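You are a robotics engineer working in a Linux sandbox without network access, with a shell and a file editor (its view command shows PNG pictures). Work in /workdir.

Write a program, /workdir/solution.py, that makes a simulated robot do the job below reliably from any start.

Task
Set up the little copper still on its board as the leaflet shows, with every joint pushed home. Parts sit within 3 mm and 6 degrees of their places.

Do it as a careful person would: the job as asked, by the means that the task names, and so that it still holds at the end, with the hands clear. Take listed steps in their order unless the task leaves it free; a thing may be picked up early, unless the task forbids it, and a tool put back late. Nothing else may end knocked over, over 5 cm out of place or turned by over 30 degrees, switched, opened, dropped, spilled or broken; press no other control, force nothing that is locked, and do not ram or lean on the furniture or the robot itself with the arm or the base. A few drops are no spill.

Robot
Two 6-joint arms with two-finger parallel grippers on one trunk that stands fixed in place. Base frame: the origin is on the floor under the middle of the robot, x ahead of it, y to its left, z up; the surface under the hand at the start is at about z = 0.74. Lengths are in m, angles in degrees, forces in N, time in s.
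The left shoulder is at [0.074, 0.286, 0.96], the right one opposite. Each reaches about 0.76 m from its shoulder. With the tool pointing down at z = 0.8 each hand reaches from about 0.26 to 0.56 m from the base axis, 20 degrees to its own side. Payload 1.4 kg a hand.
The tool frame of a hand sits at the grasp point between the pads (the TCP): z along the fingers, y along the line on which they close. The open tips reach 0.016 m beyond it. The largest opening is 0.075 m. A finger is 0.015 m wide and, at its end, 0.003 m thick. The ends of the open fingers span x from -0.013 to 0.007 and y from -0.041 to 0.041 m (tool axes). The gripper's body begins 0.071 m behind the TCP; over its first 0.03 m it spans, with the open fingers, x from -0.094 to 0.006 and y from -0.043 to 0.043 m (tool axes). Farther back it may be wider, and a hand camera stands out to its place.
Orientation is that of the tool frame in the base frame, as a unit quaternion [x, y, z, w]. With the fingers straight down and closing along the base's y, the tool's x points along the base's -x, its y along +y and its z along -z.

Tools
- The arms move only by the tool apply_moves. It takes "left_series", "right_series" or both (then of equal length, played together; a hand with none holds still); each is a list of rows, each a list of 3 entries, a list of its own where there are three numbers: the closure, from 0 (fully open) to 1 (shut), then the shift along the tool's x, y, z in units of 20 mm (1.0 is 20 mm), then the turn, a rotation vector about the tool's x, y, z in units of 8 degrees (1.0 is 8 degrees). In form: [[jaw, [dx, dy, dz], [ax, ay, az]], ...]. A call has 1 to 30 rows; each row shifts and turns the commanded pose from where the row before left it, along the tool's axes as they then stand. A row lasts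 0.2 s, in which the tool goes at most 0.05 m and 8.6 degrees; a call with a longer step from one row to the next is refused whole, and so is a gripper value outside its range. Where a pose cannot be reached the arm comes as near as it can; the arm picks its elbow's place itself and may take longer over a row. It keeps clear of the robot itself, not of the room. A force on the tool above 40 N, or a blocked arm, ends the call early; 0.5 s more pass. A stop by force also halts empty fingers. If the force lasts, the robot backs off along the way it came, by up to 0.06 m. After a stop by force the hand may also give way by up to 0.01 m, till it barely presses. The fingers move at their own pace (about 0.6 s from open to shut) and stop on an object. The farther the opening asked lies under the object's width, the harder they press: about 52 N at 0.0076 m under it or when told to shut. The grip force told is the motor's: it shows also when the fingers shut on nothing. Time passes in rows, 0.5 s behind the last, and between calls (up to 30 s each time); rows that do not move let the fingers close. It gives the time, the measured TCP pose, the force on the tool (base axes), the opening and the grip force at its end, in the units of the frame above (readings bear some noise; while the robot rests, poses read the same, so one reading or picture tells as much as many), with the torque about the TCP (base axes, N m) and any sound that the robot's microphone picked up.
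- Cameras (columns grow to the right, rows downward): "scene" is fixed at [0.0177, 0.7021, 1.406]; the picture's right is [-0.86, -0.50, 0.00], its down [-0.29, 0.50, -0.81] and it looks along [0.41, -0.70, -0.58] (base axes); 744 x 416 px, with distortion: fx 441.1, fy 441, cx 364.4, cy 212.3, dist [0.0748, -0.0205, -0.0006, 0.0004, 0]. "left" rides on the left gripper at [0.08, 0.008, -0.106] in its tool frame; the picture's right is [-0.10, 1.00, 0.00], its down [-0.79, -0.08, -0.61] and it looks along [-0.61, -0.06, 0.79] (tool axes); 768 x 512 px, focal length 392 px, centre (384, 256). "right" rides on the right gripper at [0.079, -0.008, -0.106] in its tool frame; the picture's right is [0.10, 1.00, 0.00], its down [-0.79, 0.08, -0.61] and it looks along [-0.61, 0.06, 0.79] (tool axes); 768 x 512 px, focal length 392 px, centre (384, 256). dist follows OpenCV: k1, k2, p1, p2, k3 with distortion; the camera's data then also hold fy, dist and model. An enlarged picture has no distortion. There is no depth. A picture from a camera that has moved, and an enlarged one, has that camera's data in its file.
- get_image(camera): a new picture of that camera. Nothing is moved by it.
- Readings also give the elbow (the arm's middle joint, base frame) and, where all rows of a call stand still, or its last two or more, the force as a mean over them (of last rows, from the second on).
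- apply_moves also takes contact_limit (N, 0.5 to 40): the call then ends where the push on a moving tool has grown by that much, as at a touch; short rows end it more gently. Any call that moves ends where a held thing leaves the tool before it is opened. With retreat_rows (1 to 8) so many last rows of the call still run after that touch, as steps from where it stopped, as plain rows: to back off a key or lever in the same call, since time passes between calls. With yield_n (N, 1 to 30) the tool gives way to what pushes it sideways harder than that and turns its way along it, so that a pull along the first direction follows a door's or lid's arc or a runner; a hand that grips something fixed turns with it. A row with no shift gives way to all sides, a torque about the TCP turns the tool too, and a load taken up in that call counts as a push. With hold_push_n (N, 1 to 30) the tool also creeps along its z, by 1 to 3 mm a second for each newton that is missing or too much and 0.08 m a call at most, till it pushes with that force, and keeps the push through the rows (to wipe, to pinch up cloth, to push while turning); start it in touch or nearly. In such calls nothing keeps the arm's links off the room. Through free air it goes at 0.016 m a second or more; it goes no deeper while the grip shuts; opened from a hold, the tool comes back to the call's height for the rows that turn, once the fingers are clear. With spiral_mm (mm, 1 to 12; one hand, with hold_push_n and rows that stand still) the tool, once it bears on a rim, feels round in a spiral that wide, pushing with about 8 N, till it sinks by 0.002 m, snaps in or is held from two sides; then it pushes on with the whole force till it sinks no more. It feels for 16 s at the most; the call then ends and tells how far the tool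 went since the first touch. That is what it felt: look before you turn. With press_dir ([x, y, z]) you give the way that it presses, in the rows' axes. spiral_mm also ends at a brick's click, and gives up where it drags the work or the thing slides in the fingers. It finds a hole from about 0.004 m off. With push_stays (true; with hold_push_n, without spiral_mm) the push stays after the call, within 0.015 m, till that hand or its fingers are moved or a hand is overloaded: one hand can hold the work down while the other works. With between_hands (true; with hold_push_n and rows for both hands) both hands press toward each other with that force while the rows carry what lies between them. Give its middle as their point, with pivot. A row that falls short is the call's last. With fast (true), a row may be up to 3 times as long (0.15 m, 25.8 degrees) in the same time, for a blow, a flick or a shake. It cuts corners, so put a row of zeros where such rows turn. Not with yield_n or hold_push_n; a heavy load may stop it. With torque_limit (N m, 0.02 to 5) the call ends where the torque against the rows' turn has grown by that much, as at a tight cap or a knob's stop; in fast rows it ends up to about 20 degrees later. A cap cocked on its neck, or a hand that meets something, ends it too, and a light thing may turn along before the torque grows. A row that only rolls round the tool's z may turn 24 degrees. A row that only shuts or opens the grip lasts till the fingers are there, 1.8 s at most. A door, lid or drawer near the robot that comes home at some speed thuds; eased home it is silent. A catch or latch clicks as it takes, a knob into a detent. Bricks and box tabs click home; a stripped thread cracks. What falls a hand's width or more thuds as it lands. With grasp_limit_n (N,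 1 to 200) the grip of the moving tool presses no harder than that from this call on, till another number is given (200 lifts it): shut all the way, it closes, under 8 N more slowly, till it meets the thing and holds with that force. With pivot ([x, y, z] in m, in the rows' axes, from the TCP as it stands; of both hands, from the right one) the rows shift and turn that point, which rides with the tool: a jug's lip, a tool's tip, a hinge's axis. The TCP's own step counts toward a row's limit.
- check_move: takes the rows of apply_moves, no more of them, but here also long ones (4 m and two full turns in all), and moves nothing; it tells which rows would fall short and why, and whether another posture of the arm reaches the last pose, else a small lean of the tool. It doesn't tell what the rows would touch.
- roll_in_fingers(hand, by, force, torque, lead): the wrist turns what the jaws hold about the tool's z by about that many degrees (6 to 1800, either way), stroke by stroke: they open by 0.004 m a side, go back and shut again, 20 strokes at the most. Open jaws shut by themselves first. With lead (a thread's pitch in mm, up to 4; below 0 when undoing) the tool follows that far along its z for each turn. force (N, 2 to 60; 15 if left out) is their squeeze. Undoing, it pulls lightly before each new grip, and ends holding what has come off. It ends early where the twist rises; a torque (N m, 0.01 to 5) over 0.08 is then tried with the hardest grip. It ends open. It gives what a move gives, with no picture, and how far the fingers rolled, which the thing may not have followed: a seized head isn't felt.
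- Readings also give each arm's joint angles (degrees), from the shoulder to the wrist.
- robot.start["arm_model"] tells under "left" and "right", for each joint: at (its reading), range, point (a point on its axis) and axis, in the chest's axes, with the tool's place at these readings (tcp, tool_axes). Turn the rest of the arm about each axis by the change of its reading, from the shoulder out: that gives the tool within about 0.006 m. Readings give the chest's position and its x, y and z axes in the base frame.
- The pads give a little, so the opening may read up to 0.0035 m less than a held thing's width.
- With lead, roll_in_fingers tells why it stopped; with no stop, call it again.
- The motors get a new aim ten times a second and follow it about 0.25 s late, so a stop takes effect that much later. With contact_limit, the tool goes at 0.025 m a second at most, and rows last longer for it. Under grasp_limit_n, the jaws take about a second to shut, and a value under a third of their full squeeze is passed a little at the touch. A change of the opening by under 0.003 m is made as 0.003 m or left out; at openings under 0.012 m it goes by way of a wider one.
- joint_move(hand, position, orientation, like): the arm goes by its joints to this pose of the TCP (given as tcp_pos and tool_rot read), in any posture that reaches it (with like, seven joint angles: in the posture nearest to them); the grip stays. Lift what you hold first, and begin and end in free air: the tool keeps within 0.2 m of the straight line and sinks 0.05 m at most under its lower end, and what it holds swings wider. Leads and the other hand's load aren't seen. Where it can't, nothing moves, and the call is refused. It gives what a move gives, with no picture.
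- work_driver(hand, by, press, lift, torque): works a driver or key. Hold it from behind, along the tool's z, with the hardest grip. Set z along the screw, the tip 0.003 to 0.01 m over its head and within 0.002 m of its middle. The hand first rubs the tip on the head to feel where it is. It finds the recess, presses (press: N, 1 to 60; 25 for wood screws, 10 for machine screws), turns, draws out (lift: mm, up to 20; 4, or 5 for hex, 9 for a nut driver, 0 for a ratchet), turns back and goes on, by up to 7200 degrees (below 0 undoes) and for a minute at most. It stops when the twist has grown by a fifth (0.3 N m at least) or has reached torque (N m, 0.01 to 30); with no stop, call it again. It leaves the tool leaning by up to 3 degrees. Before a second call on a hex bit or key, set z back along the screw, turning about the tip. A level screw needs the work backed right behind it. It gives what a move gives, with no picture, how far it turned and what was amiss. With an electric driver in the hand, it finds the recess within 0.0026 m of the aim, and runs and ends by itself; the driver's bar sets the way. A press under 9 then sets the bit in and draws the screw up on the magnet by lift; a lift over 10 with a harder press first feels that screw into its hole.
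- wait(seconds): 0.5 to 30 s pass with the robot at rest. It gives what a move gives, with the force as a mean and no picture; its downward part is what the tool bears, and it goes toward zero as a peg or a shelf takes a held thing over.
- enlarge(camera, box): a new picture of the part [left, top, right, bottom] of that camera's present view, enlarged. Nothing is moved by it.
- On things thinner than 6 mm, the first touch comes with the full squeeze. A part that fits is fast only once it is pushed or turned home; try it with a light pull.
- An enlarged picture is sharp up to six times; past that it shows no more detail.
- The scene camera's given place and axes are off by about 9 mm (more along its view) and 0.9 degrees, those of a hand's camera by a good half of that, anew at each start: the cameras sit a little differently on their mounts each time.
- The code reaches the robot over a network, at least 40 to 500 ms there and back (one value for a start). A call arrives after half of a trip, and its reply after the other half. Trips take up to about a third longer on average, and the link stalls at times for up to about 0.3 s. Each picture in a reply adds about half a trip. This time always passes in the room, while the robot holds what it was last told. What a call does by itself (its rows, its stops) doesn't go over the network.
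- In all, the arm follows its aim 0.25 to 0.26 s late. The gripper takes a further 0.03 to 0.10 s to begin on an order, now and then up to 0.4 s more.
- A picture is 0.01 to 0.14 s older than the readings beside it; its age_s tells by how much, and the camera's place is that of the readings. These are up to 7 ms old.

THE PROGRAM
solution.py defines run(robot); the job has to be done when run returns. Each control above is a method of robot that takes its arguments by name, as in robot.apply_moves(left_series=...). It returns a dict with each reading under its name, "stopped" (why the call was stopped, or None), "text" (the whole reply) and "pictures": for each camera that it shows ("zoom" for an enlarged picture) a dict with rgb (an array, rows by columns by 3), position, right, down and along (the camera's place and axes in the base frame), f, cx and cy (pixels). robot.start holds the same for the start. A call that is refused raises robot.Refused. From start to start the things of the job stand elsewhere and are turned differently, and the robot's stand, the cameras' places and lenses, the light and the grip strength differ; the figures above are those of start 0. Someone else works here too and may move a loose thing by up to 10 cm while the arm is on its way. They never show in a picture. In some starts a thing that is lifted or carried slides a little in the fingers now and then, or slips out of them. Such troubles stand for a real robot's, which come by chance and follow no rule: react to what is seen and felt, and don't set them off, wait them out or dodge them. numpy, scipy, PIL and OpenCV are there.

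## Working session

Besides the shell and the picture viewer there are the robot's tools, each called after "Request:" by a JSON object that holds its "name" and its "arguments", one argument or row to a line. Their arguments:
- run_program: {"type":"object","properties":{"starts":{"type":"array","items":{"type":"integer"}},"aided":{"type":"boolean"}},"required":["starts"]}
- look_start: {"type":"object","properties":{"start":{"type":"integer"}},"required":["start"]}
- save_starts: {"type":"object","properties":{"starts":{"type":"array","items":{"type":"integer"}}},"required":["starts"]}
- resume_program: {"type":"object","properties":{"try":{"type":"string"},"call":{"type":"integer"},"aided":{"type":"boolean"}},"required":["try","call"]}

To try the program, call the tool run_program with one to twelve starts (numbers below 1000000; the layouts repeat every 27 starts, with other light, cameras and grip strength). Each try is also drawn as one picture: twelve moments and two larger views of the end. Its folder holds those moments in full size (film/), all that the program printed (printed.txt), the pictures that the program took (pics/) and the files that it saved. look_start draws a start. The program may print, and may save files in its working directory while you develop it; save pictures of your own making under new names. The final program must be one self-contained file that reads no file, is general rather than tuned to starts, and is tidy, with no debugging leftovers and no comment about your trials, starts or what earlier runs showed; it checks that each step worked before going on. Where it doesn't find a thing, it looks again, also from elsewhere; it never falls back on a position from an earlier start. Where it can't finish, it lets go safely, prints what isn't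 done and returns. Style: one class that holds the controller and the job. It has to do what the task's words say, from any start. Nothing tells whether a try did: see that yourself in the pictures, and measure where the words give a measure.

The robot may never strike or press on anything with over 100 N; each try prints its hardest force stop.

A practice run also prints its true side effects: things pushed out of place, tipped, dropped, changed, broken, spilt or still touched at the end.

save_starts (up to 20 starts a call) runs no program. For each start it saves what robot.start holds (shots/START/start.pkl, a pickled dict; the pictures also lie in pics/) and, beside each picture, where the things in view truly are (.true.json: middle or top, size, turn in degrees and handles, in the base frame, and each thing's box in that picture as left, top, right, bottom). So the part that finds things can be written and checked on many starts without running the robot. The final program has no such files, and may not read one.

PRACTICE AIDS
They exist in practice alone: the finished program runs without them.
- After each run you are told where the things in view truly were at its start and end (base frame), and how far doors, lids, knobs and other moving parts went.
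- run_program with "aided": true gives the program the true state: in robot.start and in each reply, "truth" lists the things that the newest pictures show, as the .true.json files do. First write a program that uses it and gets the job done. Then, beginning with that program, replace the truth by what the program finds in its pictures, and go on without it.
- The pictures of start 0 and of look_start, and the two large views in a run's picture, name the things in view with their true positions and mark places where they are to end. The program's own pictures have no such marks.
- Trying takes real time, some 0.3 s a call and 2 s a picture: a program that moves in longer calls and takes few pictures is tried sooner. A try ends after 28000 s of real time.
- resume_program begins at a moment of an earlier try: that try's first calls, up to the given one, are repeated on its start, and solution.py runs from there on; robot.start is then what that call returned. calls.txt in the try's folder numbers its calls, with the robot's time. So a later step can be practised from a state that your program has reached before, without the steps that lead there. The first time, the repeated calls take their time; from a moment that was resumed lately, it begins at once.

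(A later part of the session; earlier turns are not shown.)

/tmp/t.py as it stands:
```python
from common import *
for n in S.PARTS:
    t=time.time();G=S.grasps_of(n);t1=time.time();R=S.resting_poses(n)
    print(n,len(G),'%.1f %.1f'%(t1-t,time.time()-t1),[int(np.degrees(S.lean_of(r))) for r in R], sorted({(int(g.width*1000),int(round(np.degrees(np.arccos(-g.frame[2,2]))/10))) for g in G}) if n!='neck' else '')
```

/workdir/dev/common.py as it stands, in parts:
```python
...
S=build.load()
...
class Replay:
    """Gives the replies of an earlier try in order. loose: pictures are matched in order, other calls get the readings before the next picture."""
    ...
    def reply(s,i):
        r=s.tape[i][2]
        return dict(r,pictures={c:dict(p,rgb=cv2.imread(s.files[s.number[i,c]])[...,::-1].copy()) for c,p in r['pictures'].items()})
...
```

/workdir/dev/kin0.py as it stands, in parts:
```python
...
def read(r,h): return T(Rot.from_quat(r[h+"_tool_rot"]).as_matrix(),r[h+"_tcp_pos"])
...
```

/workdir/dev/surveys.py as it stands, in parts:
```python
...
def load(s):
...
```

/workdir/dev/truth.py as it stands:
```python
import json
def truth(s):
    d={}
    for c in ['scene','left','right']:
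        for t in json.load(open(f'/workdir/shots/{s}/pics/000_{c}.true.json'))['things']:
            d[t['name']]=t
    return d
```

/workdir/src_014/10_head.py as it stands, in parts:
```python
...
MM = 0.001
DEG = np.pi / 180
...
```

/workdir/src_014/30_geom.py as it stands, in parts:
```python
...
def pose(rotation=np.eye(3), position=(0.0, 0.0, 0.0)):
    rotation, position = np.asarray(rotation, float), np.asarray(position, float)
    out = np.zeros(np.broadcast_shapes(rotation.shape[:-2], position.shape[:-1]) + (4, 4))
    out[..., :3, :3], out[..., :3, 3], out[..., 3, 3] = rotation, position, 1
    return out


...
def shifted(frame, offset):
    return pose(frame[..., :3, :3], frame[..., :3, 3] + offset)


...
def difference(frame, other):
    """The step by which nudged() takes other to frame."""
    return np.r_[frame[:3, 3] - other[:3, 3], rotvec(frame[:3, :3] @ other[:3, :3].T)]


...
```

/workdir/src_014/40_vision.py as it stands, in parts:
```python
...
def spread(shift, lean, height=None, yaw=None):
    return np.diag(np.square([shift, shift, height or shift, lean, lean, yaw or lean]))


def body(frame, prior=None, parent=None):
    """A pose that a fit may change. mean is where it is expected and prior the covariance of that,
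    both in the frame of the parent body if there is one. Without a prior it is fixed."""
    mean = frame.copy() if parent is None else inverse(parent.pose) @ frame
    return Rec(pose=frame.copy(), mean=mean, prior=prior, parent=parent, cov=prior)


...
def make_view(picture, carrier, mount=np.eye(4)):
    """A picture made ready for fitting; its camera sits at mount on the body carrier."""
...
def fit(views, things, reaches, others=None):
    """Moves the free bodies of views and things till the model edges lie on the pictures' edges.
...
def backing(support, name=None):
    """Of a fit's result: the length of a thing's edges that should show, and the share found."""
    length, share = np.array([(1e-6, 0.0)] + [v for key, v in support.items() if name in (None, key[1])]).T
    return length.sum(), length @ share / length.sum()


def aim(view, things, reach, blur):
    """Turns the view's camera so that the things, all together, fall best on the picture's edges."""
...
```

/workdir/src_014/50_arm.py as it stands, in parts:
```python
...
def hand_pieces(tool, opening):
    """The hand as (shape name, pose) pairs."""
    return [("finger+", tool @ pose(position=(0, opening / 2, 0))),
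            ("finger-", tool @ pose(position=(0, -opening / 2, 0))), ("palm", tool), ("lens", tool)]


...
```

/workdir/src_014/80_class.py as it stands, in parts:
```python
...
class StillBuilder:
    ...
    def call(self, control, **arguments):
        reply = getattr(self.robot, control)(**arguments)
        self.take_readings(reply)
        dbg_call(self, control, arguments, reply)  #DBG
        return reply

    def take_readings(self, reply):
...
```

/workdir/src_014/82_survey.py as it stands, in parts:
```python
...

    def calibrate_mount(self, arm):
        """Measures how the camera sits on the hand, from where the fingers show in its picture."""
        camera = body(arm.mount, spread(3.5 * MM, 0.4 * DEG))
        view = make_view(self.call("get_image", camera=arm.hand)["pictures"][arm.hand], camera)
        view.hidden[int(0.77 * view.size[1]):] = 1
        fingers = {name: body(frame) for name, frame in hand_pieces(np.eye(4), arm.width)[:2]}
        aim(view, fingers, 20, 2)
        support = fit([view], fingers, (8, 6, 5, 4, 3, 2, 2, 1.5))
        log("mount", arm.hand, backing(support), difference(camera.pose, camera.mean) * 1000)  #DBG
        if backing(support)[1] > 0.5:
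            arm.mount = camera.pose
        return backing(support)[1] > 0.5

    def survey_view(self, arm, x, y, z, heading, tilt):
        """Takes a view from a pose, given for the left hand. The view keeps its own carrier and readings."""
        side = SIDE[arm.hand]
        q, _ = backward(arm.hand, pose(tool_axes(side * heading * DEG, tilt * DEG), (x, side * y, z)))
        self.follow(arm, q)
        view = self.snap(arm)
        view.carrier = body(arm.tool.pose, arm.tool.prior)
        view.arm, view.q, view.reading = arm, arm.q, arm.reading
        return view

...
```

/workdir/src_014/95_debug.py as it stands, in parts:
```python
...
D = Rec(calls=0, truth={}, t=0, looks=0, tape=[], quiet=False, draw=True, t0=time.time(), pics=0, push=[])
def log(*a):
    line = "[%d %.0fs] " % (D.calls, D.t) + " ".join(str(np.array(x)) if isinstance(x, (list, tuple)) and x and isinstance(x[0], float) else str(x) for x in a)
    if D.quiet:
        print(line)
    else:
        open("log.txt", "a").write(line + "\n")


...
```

```bash
cd /workdir && cat src/95_debug.py dev/common.py dev/build.py dev/dump_looks.py; ls dev runs | head -150
```

```text
#DBG<
import os, pickle, time, traceback
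np.set_printoptions(precision=2, suppress=True, linewidth=200)
NAMES = {'still board': 'board', 'spirit burner': 'burner', 'iron furnace': 'furnace', 'copper boiler': 'boiler', 'herb sieve': 'sieve', 'copper dome': 'dome', 'tasting cup': 'cup', 'tub stand': 'stand', 'cooling tub': 'tub', 'copper worm': 'worm', 'swan neck': 'neck', 'thermometer': 'thermometer', 'pipe holder': 'pipe holder', 'thermometer holder': 'block', 'leaflet': 'leaflet'}
D = Rec(calls=0, truth={}, t=0, looks=0, tape=[], quiet=False, draw=True, t0=time.time(), pics=0, push=[])


def log(*a):
    line = "[%d %.0fs] " % (D.calls, D.t) + " ".join(str(np.array(x)) if isinstance(x, (list, tuple)) and x and isinstance(x[0], float) else str(x) for x in a)
    if D.quiet:
        print(line)
    else:
        open("log.txt", "a").write(line + "\n")


def dbg_call(B, control, arguments, reply):
    D.calls += 1
    D.t = reply.get("t", D.t)
    for t in reply.get("truth") or []:
        if t["centre"][1] > -0.8 or t["name"] != "leaflet":
            D.truth[NAMES.get(t["name"], t["name"])] = dict(t, call=D.calls)
    if not D.quiet:
        D.tape.append((control, {k: v for k, v in arguments.items() if "series" not in k},
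                       {**{k: v for k, v in reply.items() if k != "pictures"},
                        "pictures": {c: {k: v for k, v in p.items() if k != "rgb"} for c, p in (reply.get("pictures") or {}).items()}}))
    extra = [l for l in reply["text"].splitlines() if not l.startswith(("t:", "left_", "right_", "chest", "truth", "picture", "left joints", "right joints", "stops so far", "stopped in"))]
    if control in ("apply_moves", "wait") and (reply["stopped"] or extra):
        log("   call", control, {k: v for k, v in arguments.items() if "series" not in k}, "stopped:", (reply["stopped"] or "")[:110], "|", " / ".join(extra)[:400])


def dbg_draw(view, things, scale=1.0):
    im = np.uint8(255 * (np.clip(view.image[..., ::-1], 0, 255) / 255) ** 0.75)
    im[view.hidden > 0] = im[view.hidden > 0] // 2 + np.uint8([0, 0, 40])
    im = cv2.resize(im, None, fx=scale, fy=scale, interpolation=cv2.INTER_CUBIC)
    near = {n: b for n, b in things.items() if in_sight(view, n, b.pose)}
    for n, b in near.items():
        e = visible_edges(view, n, b.pose, [(m, c.pose, 2e-4) for m, c in near.items() if m != n])
        if len(e.index):
            for p, r in zip((edges_in_view(view, e, b.pose)[0] + .5) * scale - .5, e.rim):
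                cv2.circle(im, tuple(int(v) for v in np.round(p * 16)), 11, (0, 255, 0) if r else (255, 0, 255), -1, cv2.LINE_AA, 4)
    return im


def dbg_tile(ims, cols, out):
    w, h = max(i.shape[1] for i in ims), max(i.shape[0] for i in ims)
    W = np.zeros((h * ((len(ims) + cols - 1) // cols), w * cols, 3), np.uint8)
    for k, i in enumerate(ims):
        W[k // cols * h:k // cols * h + i.shape[0], k % cols * w:k % cols * w + i.shape[1]] = i
    cv2.imwrite(out, W, [cv2.IMWRITE_JPEG_QUALITY, 85])


def dbg_truth(B, name):
    t, b = D.truth.get(name), D.truth.get("board")
    if not t or not b:
        return ""
    rel = rot(2, -b["yaw"] * DEG) @ (np.array(t["centre"]) - b["centre"]) * 1000
    est = ""
    if name in B.things:
        c = apply(inverse(B.things["board"].pose) @ B.things[name].pose, shape_of(name).middle[None])[0] * 1000
        est = " est %s lean %.1f" % (c[:2], lean_of(B.things[name].pose) / DEG)
    return "TRUE(%d) %s rel %s z %s tilt %s yaw %s%s" % (t["call"], name, rel[:2], (np.array(t["foot_top_z"]) - .74) * 1000, t["tilt"], t["yaw"], est)


def dbg_look(B, arms, views, things, support):
    D.looks += 1
    text = " ".join("%s:%.0f/%.2f" % (n[:4], *backing(support, n)) for n in things if backing(support, n)[0] > 20)
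    log("look %d" % D.looks, [a.hand for a in arms], text)
    for a in arms:
        d = difference(a.tool.pose, a.tool.mean)
        log("     ", a.hand, "surprise", d[:3] * 1000, d[3:] / DEG, "F", a.force, "w %.1f" % (a.width * 1000))
        if a.holds:
            th = B.things[a.holds]
            d = difference(inverse(a.tool.pose) @ th.pose, th.mean)
            log("      grip change", d[:3] * 1000, d[3:] / DEG, "sd", np.sqrt(np.diag(th.cov))[:3] * 1000, np.sqrt(np.diag(th.cov))[3:] / DEG, dbg_truth(B, a.holds))
    if D.draw:
        dbg_tile([dbg_draw(v, things) for v in views], 2 if len(views) > 1 else 1, "look%03d.jpg" % D.looks)


def dbg_plan(B, name, best, cost, legs, count):
    t0, t1 = B.things[name].pose @ best.twin @ best.grasp.frame, best.goal @ best.grasp.frame
    log("plan", name, best.arm.hand, "seat" if best.at_seat else "table", "cost %.2f legs %d its %d" % (cost, len(legs), count), "grasp", best.grasp.middle * 1000, "w %.0f" % (best.grasp.width * 1000),
        "tilt %.0f" % (np.arccos(-t0[2, 2]) / DEG), "q", backward(best.arm.hand, t0)[0].round(2) / DEG // 1, "->", backward(best.arm.hand, t1)[0] / DEG // 1, "goal", best.goal[:3, 3], "lean %.0f" % (lean_of(best.goal) / DEG))


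def dbg_survey(B, views):
    if D.draw:
        dbg_tile([dbg_draw(v, {**B.things, **{n: body(f) for n, f in B.bulk}}, 0.66) for v in views], 4, "survey.jpg")
    log("missing", [n for n in [*PARTS, *FIXTURES] if n not in B.things], "lost", B.lost)


def dbg_found(B, name, views):
    D.looks += 1
    ok = name in B.known()
    log("REFOUND" if ok else "NOT FOUND", name, "views", len(views), "picture", D.looks, *([B.things[name].pose[:3, 3] * 1000, "lean %.0f" % (lean_of(B.things[name].pose) / DEG)] if ok else []), dbg_truth(B, name))
    if D.draw and views:
        dbg_tile([dbg_draw(v, B.known()) for v in views[:6]], 2, "look%03d.jpg" % D.looks)


def dbg_height(B, name, goal):
    d = difference(B.things[name].pose, B.aligned(name, goal))
    return "off %s %s" % (d[:3] * 1000, d[3:] / DEG)


def dbg_latch(B, arm, name, goal, watch):
    if not globals().get("LATCH"):
        return
    for depth in (0, 16):
        if depth:
            B.lower(arm, goal)
            B.press(arm, depth * MM)
        B.call("get_image", camera=watch.arms[0].hand)
        log("LATCH before pull", depth, arm.force, dbg_truth(B, name), dbg_truth(B, PARTS[name].base))
        first = arm.reading
        for k in range(3):
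            target = shifted(arm.command, 2.5 * MM * UP)
            B.play(arm, np.array([arm.command, target, target, target]))
            log("LATCH pull", k, arm.force, difference(arm.reading, first)[:3] * 1000)
        B.call("get_image", camera=watch.arms[0].hand)
        log("LATCH after pull", depth, arm.force, dbg_truth(B, name), dbg_truth(B, PARTS[name].base))
    B.lower(arm, goal)
    B.press(arm, 4 * MM)


def dbg_save(B, name):
    if not D.quiet:
        log("===== %s (resume at call %d)" % (name, D.calls))
        pickle.dump(({k: v for k, v in vars(B).items() if k != "robot"}, D.truth, D.calls, D.looks), open("state_%s.pkl" % name, "wb"))


def dbg_resume(B):
    if "RESUME" not in globals():
        return False
    import base64, zlib
    state, D.truth, D.calls, D.looks = pickle.loads(zlib.decompress(base64.b64decode(RESUME)))
    vars(B).update(state)
    return True


def dbg_go_on(B):
    for name in PARTS:
        if name not in B.seated:
            dbg_save(B, name)
            B.fit_part(name)
    B.inspect()


def dbg_run(B):
    try:
        B.work()
    except Exception:
        log(traceback.format_exc())
        print(traceback.format_exc()[-600:])
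    print("; ".join(l.split("] ", 1)[1].strip()[8:90] for l in open("log.txt") if "TROUBLE" in l)[:700])
    log("end; real %.0f s, cpu %.0f s" % (time.time() - D.t0, time.process_time()))
    pickle.dump((D.tape, {k: v for k, v in B.robot.start.items() if k != "pictures"}, {c: {k: v for k, v in p.items() if k != "rgb"} for c, p in B.robot.start["pictures"].items()}), open("tape.pkl", "wb"))
#DBG>
import sys,json,glob,time,pickle,os; sys.path.insert(0,'/workdir/dev')
import numpy as np,cv2
import build
from truth import truth
S=build.load()
np.set_printoptions(precision=2,suppress=True,linewidth=170)
NAMES={'still board':'board','spirit burner':'burner','iron furnace':'furnace','copper boiler':'boiler','herb sieve':'sieve','copper dome':'dome','tasting cup':'cup','tub stand':'stand','cooling tub':'tub','copper worm':'worm','swan neck':'neck','thermometer':'thermometer','pipe holder':'pipe holder','thermometer holder':'block','leaflet':'leaflet'}
def pic(f):
    d=json.load(open(f[:-4]+'.json'));d['rgb']=cv2.imread(f)[...,::-1].copy();return d
def true_poses(s):
    out={}
    for n,t in truth(s).items():
        if n in NAMES and NAMES[n] in S.SHAPES:
            out[NAMES[n]]=S.standing(*t['centre'][:2],np.radians(t['yaw']),t['foot_top_z'][0]-.74)
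    return out
def tile(ims,cols,out):
    w=max(i.shape[1] for i in ims);h=max(i.shape[0] for i in ims)
    W=np.zeros((h*((len(ims)+cols-1)//cols),w*cols,3),np.uint8)
    for k,i in enumerate(ims): W[k//cols*h:k//cols*h+i.shape[0],k%cols*w:k%cols*w+i.shape[1]]=i
    cv2.imwrite(out,W)
class Fake:
    class Refused(Exception): pass
    def __init__(s,n): s.start=pickle.load(open(f'/workdir/shots/{n}/start.pkl','rb'))
class End(BaseException): pass
class Replay:
    """Gives the replies of an earlier try in order. loose: pictures are matched in order, other calls get the readings before the next picture."""
    class Refused(Exception): pass
    def __init__(s,run,stop=None,loose=False):
        s.dir=f'/workdir/runs/{run}';s.tape,start,pics=pickle.load(open(s.dir+'/tape.pkl','rb'))
        s.files=sorted(glob.glob(s.dir+'/pics/*.png'));s.k=0;s.stop=stop;s.loose=loose
        s.start=dict(start,pictures={c:dict(p,rgb=np.zeros((512,768,3),np.uint8)) for c,p in pics.items()})
        s.files=[f for f in s.files if not f.split('/')[-1].startswith('000')]
        s.number={};n=0
        for i,t in enumerate(s.tape):
            for c in t[2]['pictures']: s.number[i,c]=n;n+=1
        assert n==len(s.files),(n,len(s.files))
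    def reply(s,i):
        r=s.tape[i][2]
        return dict(r,pictures={c:dict(p,rgb=cv2.imread(s.files[s.number[i,c]])[...,::-1].copy()) for c,p in r['pictures'].items()})
    def __getattr__(s,name):
        def f(**a):
            if s.k>=len(s.tape) or (s.stop and s.k>=s.stop): raise End()
            if s.loose:
                j=next((j for j in range(s.k,len(s.tape)) if s.tape[j][0] in('get_image','enlarge')),None)
                if j is None: raise End()
                if name in('get_image','enlarge'): s.k=j+1;return s.reply(j)
                i=max([i for i in range(j) if s.tape[i][2].get('left_tcp_pos') is not None],default=None)
                return dict(s.start if i is None else s.tape[i][2],pictures={},stopped=None)
            if s.tape[s.k][0]!=name: print('DIVERGED at',s.k,name,s.tape[s.k][0]);raise End()
            s.k+=1;return s.reply(s.k-1)
        return f
def replay(run,stop=None,loose=False,draw=False):
    S.D.quiet=True;S.D.draw=draw;B=S.StillBuilder(Replay(run,stop,loose))
    try: B.work()
    except End: pass
    except Exception:
        import traceback;traceback.print_exc()
    return B
import glob,sys,re
def source(debug=True,extra=None,upto='99'):
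    out=''
    for f in sorted(glob.glob('/workdir/src/*.py')):
        if f.split('/')[-1][:2]<=upto: out+=open(f).read()
    if not debug:
        out=re.sub(r'(?ms)^[ ]*#DBG<\n.*?#DBG>\n','',out)
        out=''.join(l for l in out.splitlines(True) if not l.rstrip().endswith('#DBG'))
    if extra: out+='\n'+open(extra).read()
    return out
def load(upto='99',extra=None):
    import importlib.util
    import os
    p=f'/tmp/sol_{os.getpid()}.py';open(p,'w').write(source(True,extra,upto))
    sp=importlib.util.spec_from_file_location('sol',p);m=importlib.util.module_from_spec(sp);sp.loader.exec_module(m);return m
if __name__=='__main__':
    a=sys.argv[1:]
    text=source('final' not in a,next((x for x in a if x.endswith('.py')),None))
    for x in a:
        if x.endswith('.pkl'):
            import base64,zlib
            text+='\nRESUME=%r\n'%base64.b64encode(zlib.compress(open(x,'rb').read()))
    open('/workdir/solution.py','w').write(text)
"""Replays runs with the code that made them, and saves the state before each look."""
import sys,copy;sys.path.insert(0,'/workdir/dev')
from common import *
for run in sys.argv[1:]:
    out={};S.D.looks=0;S.D.truth={};S.D.calls=0
    orig=S.StillBuilder.look
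    def look(B,arms,focus=None):
        out[S.D.looks+1]=pickle.dumps(({k:v for k,v in vars(B).items() if k!='robot'},[a.hand for a in arms],focus,B.robot.k))
        return orig(B,arms,focus)
    S.StillBuilder.look=look;keep=S.log;S.log=lambda *a:None
    replay(run)
    S.StillBuilder.look=orig
    pickle.dump(out,open(f'/workdir/runs/{run}/looks.pkl','wb'));print(run,len(out),flush=True)
dev:
T0.pkl
T1.pkl
T11.pkl
T12.pkl
T13.pkl
T15.pkl
T16.pkl
T17.pkl
T19.pkl
T2.pkl
T3.pkl
T4.pkl
T6.pkl
T7.pkl
T8.pkl
T9.pkl
build.py
collect.py
common.py
dump_looks.py
grab.py
hough.py
kin0.py
l.sh
ortho.py
plot_layouts.py
poses15.pkl
poses5.pkl
poses9.pkl
r1.py
r2.py
r_finger.py
r_show.py
r_survey.py
refine.py
shares.py
sheet.py
show_hand.py
show_parts.py
surveys.py
t.py
t2.py
t_arm.py
t_cover.py
t_finger.py
t_gp.py
t_plan.py
t_poses.py
t_scene.py
t_why.py
truth.py

runs:
002_start1
003_start0
004_start0
005_start0
005_start11
005_start16
005_start5
006_start0
007_start9
008_start9
009_start15
009_start5
009_start9
010_start9
011_start9
012_start0
012_start15
012_start7
013_start1
013_start11
013_start12
013_start13
013_start16
013_start17
013_start19
013_start2
013_start3
013_start4
013_start6
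013_start8
014_start0
014_start12
014_start17
014_start2
014_start7
014_start8
```

```bash
cd /workdir && grep -h "mount" runs/01[34]_start*/log.txt | cut -c1-150 | head -40; python3 - <<'E'
import pickle
s=pickle.load(open('/workdir/shots/0/start.pkl','rb'))
for j in s['arm_model']['left']['joints'] if isinstance(s['arm_model']['left'],dict) and 'joints' in s['arm_model']['left'] else [s['arm_model']['left']]: print(j)
E
cat dev/t_plan.py; cat dev/surveys.py; cat dev/t.py; cat dev/l.sh; du -sh runs; df -h . | tail -1
```

```text
[2 3s] mount left [764.19   0.8 ] [ 0.63 -1.86  3.08  2.57 -1.08 -2.13]
[27 46s] mount right [762.84   0.82] [ 3.48  0.6   1.63 -4.43  3.67  1.89]
[2 3s] mount left [852.06   0.69] [-8.74 -2.15  3.99  4.88 -1.39  1.  ]
[27 49s] mount right [847.04   0.77] [-3.99  1.67  1.08 -1.96 -0.66 -1.71]
[2 4s] mount left [777.05   0.81] [-4.72  2.12  6.16  4.29 -3.34 -4.74]
[27 49s] mount right [845.17   0.76] [-2.09  0.73  0.47 -1.63  0.46 -2.97]
[2 3s] mount left [820.19   0.8 ] [-3.17  0.4   2.5  -8.4  -3.08  6.86]
[27 51s] mount right [738.1    0.87] [ 0.58 -3.03  4.94 -1.83 -0.25  0.59]
[2 4s] mount left [802.52   0.76] [-2.15 -4.81  2.78  2.37  0.47  0.93]
[27 46s] mount right [735.11   0.91] [ 2.77 -0.97  5.   -8.28 -3.4   3.59]
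[2 3s] mount left [809.07   0.83] [-3.14  4.03  3.43 -2.06 -2.95 -3.68]
[27 48s] mount right [843.36   0.78] [-0.11 -1.18 -2.22 -4.05 -2.02 -0.95]
[2 4s] mount left [910.38   0.71] [-3.25 -1.84 -2.71  0.52 -8.67  0.35]
[27 56s] mount right [903.87   0.72] [ -3.19   5.68  -2.26 -11.5    0.19   1.22]
[2 3s] mount left [742.85   0.83] [-3.49  1.17  7.24  0.99 -0.19  4.35]
[27 46s] mount right [802.76   0.85] [ 5.33 -6.55 -1.94 -3.59 -5.5   2.43]
[2 4s] mount left [841.37   0.64] [-0.15 -1.46 -0.75 -1.98 -0.63  5.95]
[27 52s] mount right [850.88   0.76] [-6.92  0.77  3.18 -8.06 -6.14  2.03]
[2 4s] mount left [773.55   0.36] [-0.09 -3.91  3.24  6.04 -1.18 -5.36]
[27 49s] mount right [903.99   0.7 ] [-3.83 -1.59 -1.86 -3.57 -4.88  0.68]
[2 4s] mount left [813.03   0.78] [-4.98 -3.11  5.99 -2.04 -7.78  3.61]
[27 47s] mount right [819.35   0.43] [-3.4  -0.04  2.6   3.72 -3.19 -5.01]
[2 3s] mount left [793.43   0.8 ] [ 4.77 -3.9  -1.34  1.62  5.88  4.91]
[27 46s] mount right [852.78   0.44] [-1.36  0.84 -0.66  2.92 -4.4  -5.83]
[2 3s] mount left [889.73   0.64] [ 3.21 -0.15 -6.11 -0.95  1.26  1.54]
[27 47s] mount right [818.95   0.81] [-0.14 -5.98 -0.4  -0.68  0.24 -1.09]
[2 4s] mount left [777.06   0.81] [-4.72  2.12  6.16  4.29 -3.32 -4.76]
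[27 49s] mount right [845.2    0.75] [-2.09  0.69  0.49 -1.83  0.42 -3.2 ]
[2 3s] mount left [809.08   0.84] [-3.14  4.02  3.43 -2.12 -3.   -3.7 ]
[27 47s] mount right [843.38   0.79] [-0.11 -1.22 -2.18 -4.2  -2.11 -1.24]
[2 3s] mount left [742.84   0.83] [-3.49  1.17  7.24  0.98 -0.17  4.33]
[27 45s] mount right [802.77   0.85] [ 5.32 -6.55 -1.94 -3.61 -5.47  2.43]
[2 3s] mount left [807.77   0.8 ] [ 5.59  1.77 -3.31 -3.37  0.42 -0.02]
[27 47s] mount right [804.49   0.79] [ 1.86  3.61  0.89  4.61  2.75 -7.81]
[2 3s] mount left [793.43   0.8 ] [ 4.77 -3.9  -1.34  1.62  5.88  4.91]
[27 47s] mount right [852.78   0.44] [-1.36  0.84 -0.65  2.87 -4.39 -5.85]
{'at': [44.87, 18.71, 0.0, 87.32, 73.7, 89.69, 44.71], 'range': [[-148.0, 173.0], [-88.0, 118.0], [0.0, 0.0], [2.0, 175.0], [-88.0, 88.0], [2.0, 178.0], [-118.0, 118.0]], 'point': [[0.06, 0.3, -0.0409], [0.0742, 0.2859, 0.0], [0.0742, 0.2859, 0.0], [0.1342, 0.2261, 0.25], [0.3128, 0.0483, 0.24], [0.341, 0.0202, 0.1662], [0.313, 0.0478, 0.1307]], 'axis': [[0.0, 0.0, -1.0], [0.7055, 0.7087, 0.0], [0.0, 0.0, 0.0], [0.7055, 0.7087, 0.0], [0.7055, 0.7087, 0.0], [0.7087, -0.7055, 0.0046], [0.0006, 0.007, 1.0]], 'slides': [False, False, False, False, False, False, False], 'tcp': [0.269, 0.047, -0.0002], 'tool_axes': [[-1.0, 0.0028, 0.0006], [0.0028, 1.0, -0.007], [-0.0006, -0.007, -1.0]]}
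from common import *
S.D.quiet=True
def scene(s):
    B=S.StillBuilder(Fake(s));T=true_poses(s)
    if os.path.exists('/workdir/dev/T%d.pkl'%s): T=pickle.load(open('/workdir/dev/T%d.pkl'%s,'rb'))
    B.things={n:S.on_table(M) for n,M in T.items() if n in S.PARTS or n in S.FIXTURES};B.bulk=[('leaflet',T['leaflet'])] if 'leaflet' in T else []
    return B
def route(B,n,show=False):
    out=[];t=time.time()
    S.dbg_plan=lambda B,name,best,cost,legs,count:out.append('%s%.1f/%d/%d'%(best.arm.hand[0],cost,len(legs),count)+('(%.0f)'%(S.lean_of(best.goal)/S.DEG) if not best.at_seat else ''))
    for k in range(5):
        try: p=B.plan(n)
        except S.Trouble as e: out.append('FAIL');break
        B.things[n]=S.on_table(S.shifted(p.goal,-0.01*S.UP*(n=='neck')))
        if p.at_seat: break
    return '>'.join(out)+(' [%.0fs]'%(time.time()-t) if time.time()-t>4 else '')
if __name__=='__main__':
  for s in map(int,sys.argv[1:]):
    B=scene(s);line=[]
    for n in S.PARTS:
        if n in B.things: line.append(n[:4]+' '+route(B,n))
        B.things[n]=S.on_table(B.seat_of(n))
    print(s,'; '.join(line),flush=True)
"""Survey views from tapes, with the truth at the end of the survey."""
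from common import *
RUNS={s:'013_start%d/'%s for s in (1,2,3,4,6,8,11,12,13,16,17,19)}
RUNS.update({0:'012_start0/',7:'012_start7/',15:'012_start15/',9:'011_start9/'})
def load(s):
    S.D.quiet=True;keep=S.log;S.log=lambda *a:None;S.D.truth={}
    B=S.StillBuilder(Replay(RUNS[s],loose=True))
    B.follow=lambda arm,q:B.call('wait');B.park=lambda arm:B.call('wait')
    views=B.survey();S.log=keep
    del B.follow,B.park
    T={n:S.standing(*t['centre'][:2],t['yaw']*S.DEG,t['foot_top_z'][0]-.74) for n,t in S.D.truth.items()}
    return B,views,T
from surveys import *
for s in map(int,sys.argv[1:]):
    B,views,T=load(s);S.D.draw=False;t=time.time();print('== start',s)
    B.find_things(views);print('%.1f s'%(time.time()-t))
    A=T['board']@S.inverse(B.things['board'].pose)
    print('  ERR',' '.join('%s %.1f'%(n[:5],S.norm((A@b.pose)[:2,3]-T[n][:2,3])*1000)+('/%.0f'%(S.wrap(S.yaw_of(A@b.pose)-S.yaw_of(T[n]))/S.DEG) if n in S.SYMMETRY else '') for n,b in B.things.items() if n in T),'MISSING',[n for n in [*S.PARTS,*S.FIXTURES] if n not in B.things])
    np.set_printoptions(precision=3)
    print('  true bulk',[((S.inverse(A)@M)[:2,3],round(S.yaw_of(S.inverse(A)@M)/S.DEG)) for n,M in T.items() if 'bottle' in n or n=='leaflet'])
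    pickle.dump((B.bulk,B.things,B.arms),open('/tmp/found%d.pkl'%s,'wb')) if 0 else 0
#!/bin/bash
# l.sh run part [pattern]
awk -v p="$2" '/=====/{on=($4==p)} on' /workdir/runs/$1/log.txt | grep -E "${3:-.}" | sed -E 's/ +/ /g; s/\[ /[/g; s/stopped: stopped in //; s/the force on the tool changed.*/touch/' | cut -c1-${W:-200}
2.6G	runs
/dev/vda        252G  4.1G   78G   6% /
```

```bash
cd /workdir && grep -h "at its end\|joint" runs/014_start*/log.txt | cut -c1-420 | head -12; python3 - <<'E'
import pickle,glob,numpy as np
np.set_printoptions(precision=1,suppress=True,linewidth=200)
for f in sorted(glob.glob('/workdir/runs/01[34]*/tape.pkl')):
    tape=pickle.load(open(f,'rb'))[0]
    for i,t in enumerate(tape):
        if 'at its end' in t[2].get('text',''):
            l=[x for x in t[2]['text'].splitlines() if 'at its end' in x]
            print(f.split('/')[-2],i,l[0][:160],t[2]['left_joint angles'],t[2]['right_joint angles'])
E
```

```text
[720 1022s]    call apply_moves {} stopped:  | right hand out of reach, approached as far as the arm can: row 2 (row 2: joint 4 at its end (1 is at the shoulder); short by 0.004 m and 2.0 degrees)
[721 1023s]    call apply_moves {} stopped:  | right hand out of reach, approached as far as the arm can: row 2 (row 2: joint 4 at its end (1 is at the shoulder); short by 0.003 m and 2.0 degrees)
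[722 1024s]    call apply_moves {} stopped:  | right hand out of reach, approached as far as the arm can: row 2 (row 2: joint 4 at its end (1 is at the shoulder); short by 0.004 m and 2.0 degrees)
[723 1025s]    call apply_moves {} stopped:  | right hand out of reach, approached as far as the arm can: row 4 (row 4: joint 4 at its end (1 is at the shoulder); short by 0.006 m and 0.0 degrees)
014_start8 719 right hand out of reach, approached as far as the arm can: row 2 (row 2: joint 4 at its end (1 is at the shoulder); short by 0.004 m and 2.0 degrees) [-55.2, -10.0, 0.0, 89.7, 70.1, 89.9, 0.0] [-9.4, 70.3, 0.0, 37.0, 86.9, 91.5, -7.8]
014_start8 720 right hand out of reach, approached as far as the arm can: row 2 (row 2: joint 4 at its end (1 is at the shoulder); short by 0.003 m and 2.0 degrees) [-55.2, -10.0, 0.0, 89.7, 70.1, 89.9, 0.0] [-9.3, 70.3, 0.0, 37.3, 86.8, 91.6, -7.7]
014_start8 721 right hand out of reach, approached as far as the arm can: row 2 (row 2: joint 4 at its end (1 is at the shoulder); short by 0.004 m and 2.0 degrees) [-55.2, -10.0, 0.0, 89.7, 70.1, 89.9, 0.0] [-9.4, 71.0, 0.0, 36.2, 87.7, 91.7, -7.7]
014_start8 722 right hand out of reach, approached as far as the arm can: row 4 (row 4: joint 4 at its end (1 is at the shoulder); short by 0.006 m and 0.0 degrees) [-55.2, -10.0, 0.0, 89.7, 70.1, 89.9, 0.0] [-9.3, 68.5, 0.0, 38.6, 87.5, 91.6, -7.6]
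```

```bash
cd /workdir && cat > dev/t_mount.py <<'E'
from common import *
S.D.quiet=True
def cases():
    for f in sorted(glob.glob('/workdir/runs/013*/tape.pkl')+glob.glob('/workdir/runs/014_start[07]/tape.pkl')):
        run=f.split('/')[-2];R=Replay(run);B=S.StillBuilder(R)
        for hand in S.SIDE:
            i=next(i for i,t in enumerate(R.tape) if t[0]=='get_image' and t[1]['camera']==hand)
            r=R.reply(i);B.take_readings(r);yield run,B,B.arms[hand],r['pictures'][hand]
if __name__=='__main__':
  for run,B,arm,p in cases():
    fingers={name:S.body(frame) for name,frame in S.hand_pieces(np.eye(4),arm.width)[:2]}
    view=S.make_view(p,None);view.hidden[int(0.77*view.size[1]):]=1
    out=[];t=time.time()
    for shift in np.vstack([np.zeros(3),np.kron(np.eye(3),[[1],[-1]])*7e-3]):
        view.carrier=S.body(arm.mount,S.spread(3.5e-3,0.4*S.DEG));view.carrier.pose=S.shifted(arm.mount,shift)
        if not shift.any(): S.aim(view,fingers,20,2)
        sup=S.backing(S.fit([view],fingers,(8,6,5,4,3,2,2,1.5)))[1]
        out.append((sup,S.difference(view.carrier.pose,arm.mount)*1000))
    best=max(out,key=lambda o:o[0])
    print(run,arm.hand[0],' '.join('%.2f'%o[0] for o in out),best[1],'first',out[0][1][:3],'%.1fs'%(time.time()-t))
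E
python3 dev/t_mount.py
```

```text
013_start1 l 0.80 0.80 0.74 0.03 0.81 0.80 0.81 [ 0.64 -1.86  3.09  2.51 -1.16 -2.14] first [ 0.63 -1.86  3.08] 0.2s
013_start1 r 0.82 0.82 0.21 0.49 0.11 0.82 0.82 [ 3.48  0.61  1.62 -4.44  3.68  1.91] first [3.48 0.6  1.63] 0.1s
013_start11 l 0.69 0.22 0.68 0.31 0.35 0.33 0.35 [-8.74 -2.15  3.99  4.88 -1.39  1.  ] first [-8.74 -2.15  3.99] 0.1s
013_start11 r 0.77 0.33 0.77 0.38 0.23 0.77 0.77 [-3.99  1.68  1.08 -1.96 -0.68 -1.7 ] first [-3.99  1.67  1.08] 0.1s
013_start12 l 0.81 0.24 0.81 0.37 0.29 0.81 0.81 [-4.72  2.12  6.16  4.29 -3.34 -4.74] first [-4.72  2.12  6.16] 0.1s
013_start12 r 0.76 0.30 0.76 0.76 0.26 0.76 0.76 [-2.08  0.72  0.47 -1.67  0.42 -3.03] first [-2.09  0.73  0.47] 0.1s
013_start13 l 0.80 0.29 0.80 0.43 0.11 0.80 0.80 [-3.17  0.39  2.5  -8.41 -3.09  6.85] first [-3.17  0.4   2.5 ] 0.1s
013_start13 r 0.87 0.46 0.26 0.04 0.29 0.87 0.87 [ 0.58 -3.03  4.94 -1.85 -0.25  0.58] first [ 0.58 -3.03  4.94] 0.1s
013_start16 l 0.76 0.33 0.49 0.03 0.76 0.76 0.76 [-2.15 -4.81  2.78  2.36  0.47  0.92] first [-2.15 -4.81  2.78] 0.1s
013_start16 r 0.91 0.91 0.26 0.15 0.31 0.91 0.91 [ 2.77 -0.97  5.   -8.28 -3.4   3.59] first [ 2.77 -0.97  5.  ] 0.1s
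013_start17 l 0.83 0.31 0.82 0.83 0.17 0.43 0.40 [-3.14  4.03  3.43 -2.06 -2.95 -3.68] first [-3.14  4.03  3.43] 0.1s
013_start17 r 0.78 0.38 0.74 0.16 0.14 0.78 0.78 [-0.11 -1.18 -2.22 -4.05 -2.02 -0.96] first [-0.11 -1.18 -2.22] 0.1s
013_start19 l 0.71 0.41 0.72 0.20 0.72 0.43 0.71 [-3.25 -1.84 -2.71  0.53 -8.67  0.35] first [-3.25 -1.84 -2.71] 0.1s
013_start19 r 0.72 0.22 0.18 0.71 0.10 0.20 0.36 [ -3.19   5.68  -2.26 -11.5    0.19   1.22] first [-3.19  5.68 -2.26] 0.1s
013_start2 l 0.83 0.43 0.83 0.38 0.26 0.82 0.83 [-3.49  1.18  7.23  1.   -0.17  4.35] first [-3.49  1.17  7.24] 0.1s
013_start2 r 0.85 0.26 0.24 0.09 0.85 0.48 0.25 [ 5.33 -6.55 -1.94 -3.59 -5.5   2.43] first [ 5.33 -6.55 -1.94] 0.1s
013_start3 l 0.64 0.68 0.65 0.07 0.64 0.64 0.65 [-0.11 -1.47 -0.77 -2.03 -0.91  5.94] first [-0.15 -1.46 -0.75] 0.1s
013_start3 r 0.76 0.36 0.75 0.37 0.32 0.36 0.75 [-6.92  0.77  3.18 -8.06 -6.14  2.03] first [-6.92  0.77  3.18] 0.1s
013_start4 l 0.36 0.20 0.87 0.34 0.30 0.87 0.41 [-8.09 -0.64 16.14  4.66 -4.6  -5.19] first [-0.09 -3.91  3.24] 0.1s
013_start4 r 0.70 0.37 0.70 0.18 0.35 0.35 0.70 [-3.83 -1.59 -1.86 -3.57 -4.88  0.68] first [-3.83 -1.59 -1.86] 0.1s
013_start6 l 0.78 0.18 0.78 0.06 0.78 0.78 0.78 [-4.98 -3.11  5.99 -2.04 -7.77  3.6 ] first [-4.98 -3.11  5.99] 0.1s
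013_start6 r 0.43 0.23 0.88 0.44 0.29 0.44 0.44 [-8.84  2.77 12.85 -5.82 -3.56 -1.56] first [-3.4  -0.04  2.6 ] 0.1s
013_start8 l 0.80 0.80 0.19 0.14 0.80 0.80 0.80 [ 4.79 -3.89 -1.34  1.63  5.71  5.03] first [ 4.77 -3.9  -1.34] 0.1s
013_start8 r 0.44 0.24 0.76 0.73 0.27 0.46 0.47 [-5.77  3.63  6.62  2.7  -3.72 -3.6 ] first [-1.36  0.84 -0.66] 0.1s
014_start0 l 0.64 0.65 0.28 0.09 0.41 0.64 0.65 [ 3.21 -0.15 -6.11 -0.95  1.28  1.55] first [ 3.21 -0.15 -6.11] 0.1s
014_start0 r 0.81 0.42 0.45 0.09 0.81 0.31 0.72 [-0.14 -5.98 -0.4  -0.68  0.24 -1.09] first [-0.14 -5.98 -0.4 ] 0.1s
014_start7 l 0.80 0.80 0.28 0.79 0.13 0.80 0.79 [ 5.59  1.77 -3.31 -3.36  0.44 -0.01] first [ 5.59  1.77 -3.31] 0.1s
014_start7 r 0.79 0.46 0.27 0.79 0.09 0.78 0.75 [ 1.86  3.61  0.89  4.61  2.75 -7.81] first [1.86 3.61 0.89] 0.1s
```

```bash
cd /workdir && grep -H "TROUBLE" runs/01[234]_start*/log.txt | sed -E 's/runs\///; s/\/log.txt//' | cut -c1-140 | awk '{k=$1; sub(/:.*/,"",k); $1=$2=$3=""; m=k" "$0; if(m==p){n++} else {if(p)print p, (n>1?"x"n:""); n=1; p=m}} END{print p,(n>1?"x"n:"")}' | head -90
```

```text
014_start0    advance no free way for the left hand 
014_start0    advance the fingers met something on their way to the furnace 
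014_start0    advance the worm is not where it was 
014_start0    advance the sieve has slid in the fingers 
014_start12    advance no grasp takes the burner to its place x16
014_start12    build no grasp takes the burner to its place 
014_start17    advance the burner slipped out of the right hand 
014_start17    advance the worm has slid in the fingers 
014_start17    advance the dome slipped out of the left hand 
014_start2    advance the cup is not where it was 
014_start2    advance no grasp takes the burner to its place x16
014_start2    build no grasp takes the burner to its place 
014_start7    advance the cup is not where it was 
014_start7    advance the furnace has slid in the fingers x6
014_start7    advance the furnace slipped out of the right hand 
014_start7    advance the furnace is nowhere to be seen x5
014_start7    advance the furnace is not where it was 
014_start7    advance the furnace is nowhere to be seen x2
014_start7    build the furnace is nowhere to be seen 
014_start8    advance the tub has slid in the fingers 
014_start8    advance the worm has slid in the fingers 
014_start8    advance the worm does not sit as it should 
014_start8    advance the left hand did not get to its place 
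014_start8    advance the worm is nowhere to be seen 
014_start8    advance the left arm met something on its way 
014_start8    advance the fingers did not close on the dome as they should 
014_start8    advance the dome is not where it was 
014_start8    advance the right hand did not get to its place 
014_start8    advance the dome has slid in the fingers 
014_start8    advance no free way for the right hand x6
014_start8    build no free way for the right hand 
```

```bash
cd /workdir && python3 - <<'E'
import re
p='src/82_survey.py';s=open(p).read()
a=s.index('    def calibrate_mount');b=s.index('    def survey_view')
s=s[:a]+'''    def calibrate_mount(self, arm):
        """Measures how the camera sits on the hand, from where the fingers show in its picture."""
        view = make_view(self.call("get_image", camera=arm.hand)["pictures"][arm.hand], None)
        view.hidden[int(0.77 * view.size[1]):] = 1
        fingers = {name: body(frame) for name, frame in hand_pieces(np.eye(4), arm.width)[:2]}
        doubt = spread(3.5 * MM, 0.4 * DEG) + np.outer(*[np.r_[6 * MM * arm.mount[:3, 2], 0, 0, 0]] * 2)
        fits = [(0.5, arm.mount)]
        for shift in np.mgrid[-6:7:4, -6:7:4, -18:19:6].reshape(3, -1).T * MM:
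            view.carrier = body(arm.mount, doubt)
            view.carrier.pose = arm.mount @ pose(position=shift)
            fits.append((backing(fit([view], fingers, (8, 6, 5, 4, 3, 2, 2, 1.5)))[1], view.carrier.pose))
        log("mount", arm.hand, max(f[0] for f in fits), difference(max(fits, key=lambda pair: pair[0])[1], arm.mount) * 1000)  #DBG
        arm.mount = max(fits, key=lambda pair: pair[0])[1]

'''+s[b:]
open(p,'w').write(s)
E
cat > /tmp/t1.py <<'E'
import sys;sys.path.insert(0,'/workdir/dev')
from t_mount import *
for run,B,arm,p in cases():
    B.call=lambda *a,**k:{'pictures':{arm.hand:p}}
    t=time.time();S.log=lambda *a:print(run,*a,'%.1fs'%(time.time()-t));B.calibrate_mount(arm)
E
python3 /tmp/t1.py; cat dev/t_why.py
```

```text
013_start1 mount left 0.8134906737599938 [ 0.68 -1.9   3.11  2.33 -1.59 -2.29] 2.0s
013_start1 mount right 0.8253742572950434 [ 3.49  0.6   1.62 -4.45  3.67  1.88] 2.0s
013_start11 mount left 0.6943458407356213 [-8.78 -2.15  4.04  4.87 -1.18  1.09] 2.1s
013_start11 mount right 0.8179435947574891 [-4.02  1.62  1.1  -2.12 -0.43 -2.13] 2.0s
013_start12 mount left 0.8428606364363719 [-4.69  2.14  6.19  4.28 -3.78 -4.6 ] 2.0s
013_start12 mount right 0.8183612429055656 [-2.05  0.71  0.48 -1.67  0.08 -3.15] 2.0s
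013_start13 mount left 0.807741200128966 [-3.18  0.41  2.53 -8.36 -3.08  6.95] 2.0s
013_start13 mount right 0.8696934087958301 [ 0.57 -3.05  4.97 -1.87 -0.2   0.49] 2.0s
013_start16 mount left 0.8177534669709569 [-2.07 -4.86  2.8   2.17 -0.29  0.68] 1.9s
013_start16 mount right 0.9052050557647141 [ 2.77 -0.98  5.02 -8.31 -3.41  3.56] 2.0s
013_start17 mount left 0.8324324434745012 [-3.15  4.04  3.45 -2.03 -2.97 -3.57] 2.1s
013_start17 mount right 0.7831693212595862 [-0.11 -1.17 -2.23 -4.03 -1.96 -0.92] 2.1s
013_start19 mount left 0.7450872634283577 [-3.25 -1.85 -2.71  0.5  -8.75  0.31] 2.2s
013_start19 mount right 0.8234735477294168 [ -3.17   5.65  -2.27 -11.56   0.03   1.05] 2.0s
013_start2 mount left 0.8439691494618534 [-3.5   1.19  7.27  1.08 -0.21  4.44] 1.9s
013_start2 mount right 0.877590339333454 [ 5.21 -6.28 -2.18 -1.81 -4.14  3.1 ] 1.9s
013_start3 mount left 0.6878974196095344 [-0.14 -1.48 -0.77 -2.03 -0.67  5.88] 1.9s
013_start3 mount right 0.7941072447610695 [-6.95  0.96  3.32 -6.81 -5.45  2.22] 1.9s
013_start4 mount left 0.8787742378189709 [-8.11 -0.61 16.22  4.82 -4.63 -4.95] 1.9s
013_start4 mount right 0.7656126812306308 [-3.86 -1.56 -1.84 -3.34 -4.71  0.71] 2.0s
013_start6 mount left 0.8148703494257771 [-4.96 -3.13  6.03 -2.17 -8.07  3.55] 2.1s
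013_start6 mount right 0.8926633526091721 [-8.86  2.8  12.92 -5.73 -3.53 -1.32] 2.0s
013_start8 mount left 0.8589394989960449 [ 4.8  -3.82 -1.34  1.8   5.54  5.5 ] 2.0s
013_start8 mount right 0.767546595029142 [-5.81  3.6   6.7   2.64 -3.56 -3.87] 2.0s
014_start0 mount left 0.6995737690311283 [ 3.23 -0.17 -6.19 -1.1   1.36  1.47] 2.2s
014_start0 mount right 0.810068899642499 [-0.13 -5.97 -0.41 -0.65  0.2  -1.06] 2.0s
014_start7 mount left 0.7932844338690596 [ 5.61  1.79 -3.35 -3.3   0.37  0.09] 1.9s
014_start7 mount right 0.7992334510926504 [ 1.87  3.63  0.88  4.64  2.67 -7.7 ] 2.0s
from surveys import *
def scene(s):
    B,views,T=load(s);del views
    B.arms=S.StillBuilder(Fake(s)).arms
    B.things={n:S.on_table(M) for n,M in T.items() if n in S.PARTS or n in S.FIXTURES}
    B.bulk=[('leaflet',T['leaflet'])]
    return B
def upto(B,name):
    for n in S.PARTS:
        if n==name: return
        B.things[n]=S.on_table(B.seat_of(n))
if __name__=='__main__':
  for s,name in ((2,'neck'),(11,'neck'),(12,'neck'),(16,'neck'),(19,'neck'),(6,'thermometer'),(17,'thermometer'),(16,'stand')):
    B=scene(s);upto(B,name);print('==',s,name,B.things[name].pose[:2,3],round(S.yaw_of(B.things[name].pose)/S.DEG),'seat',B.seat_of(name)[:3,3],round(S.yaw_of(B.seat_of(name))/S.DEG))
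    for hand,arm in B.arms.items():
        for what,o in (('start',B.options(arm,name,B.things[name].pose,S.LIFT)),('seat',B.options(arm,name,B.seat_of(name),S.PARTS[name].over,True))):
            n0=np.isfinite(o.costs).any(0).sum()
            for g in np.flatnonzero(np.isfinite(o.costs.min(0))):
                while not o.tried[index := (o.costs[:, g].argmin(), g)]: B.try_option(o,index)
            ok=np.flatnonzero(np.isfinite(o.costs).any(0))
            print('  ',hand,what,n0,len(ok),'%.1f'%o.costs.min(),'z in part:',[tuple(int(v) for v in (o.grasps[g].frame[:3,2]*10).round()) for g in ok[::max(1,len(ok)//6)]],'x',[tuple(int(v) for v in (o.grasps[g].frame[:3,0]*10).round()) for g in ok[::max(1,len(ok)//3)]])
    try: B.plan(name)
    except S.Trouble as e: print(e)
```

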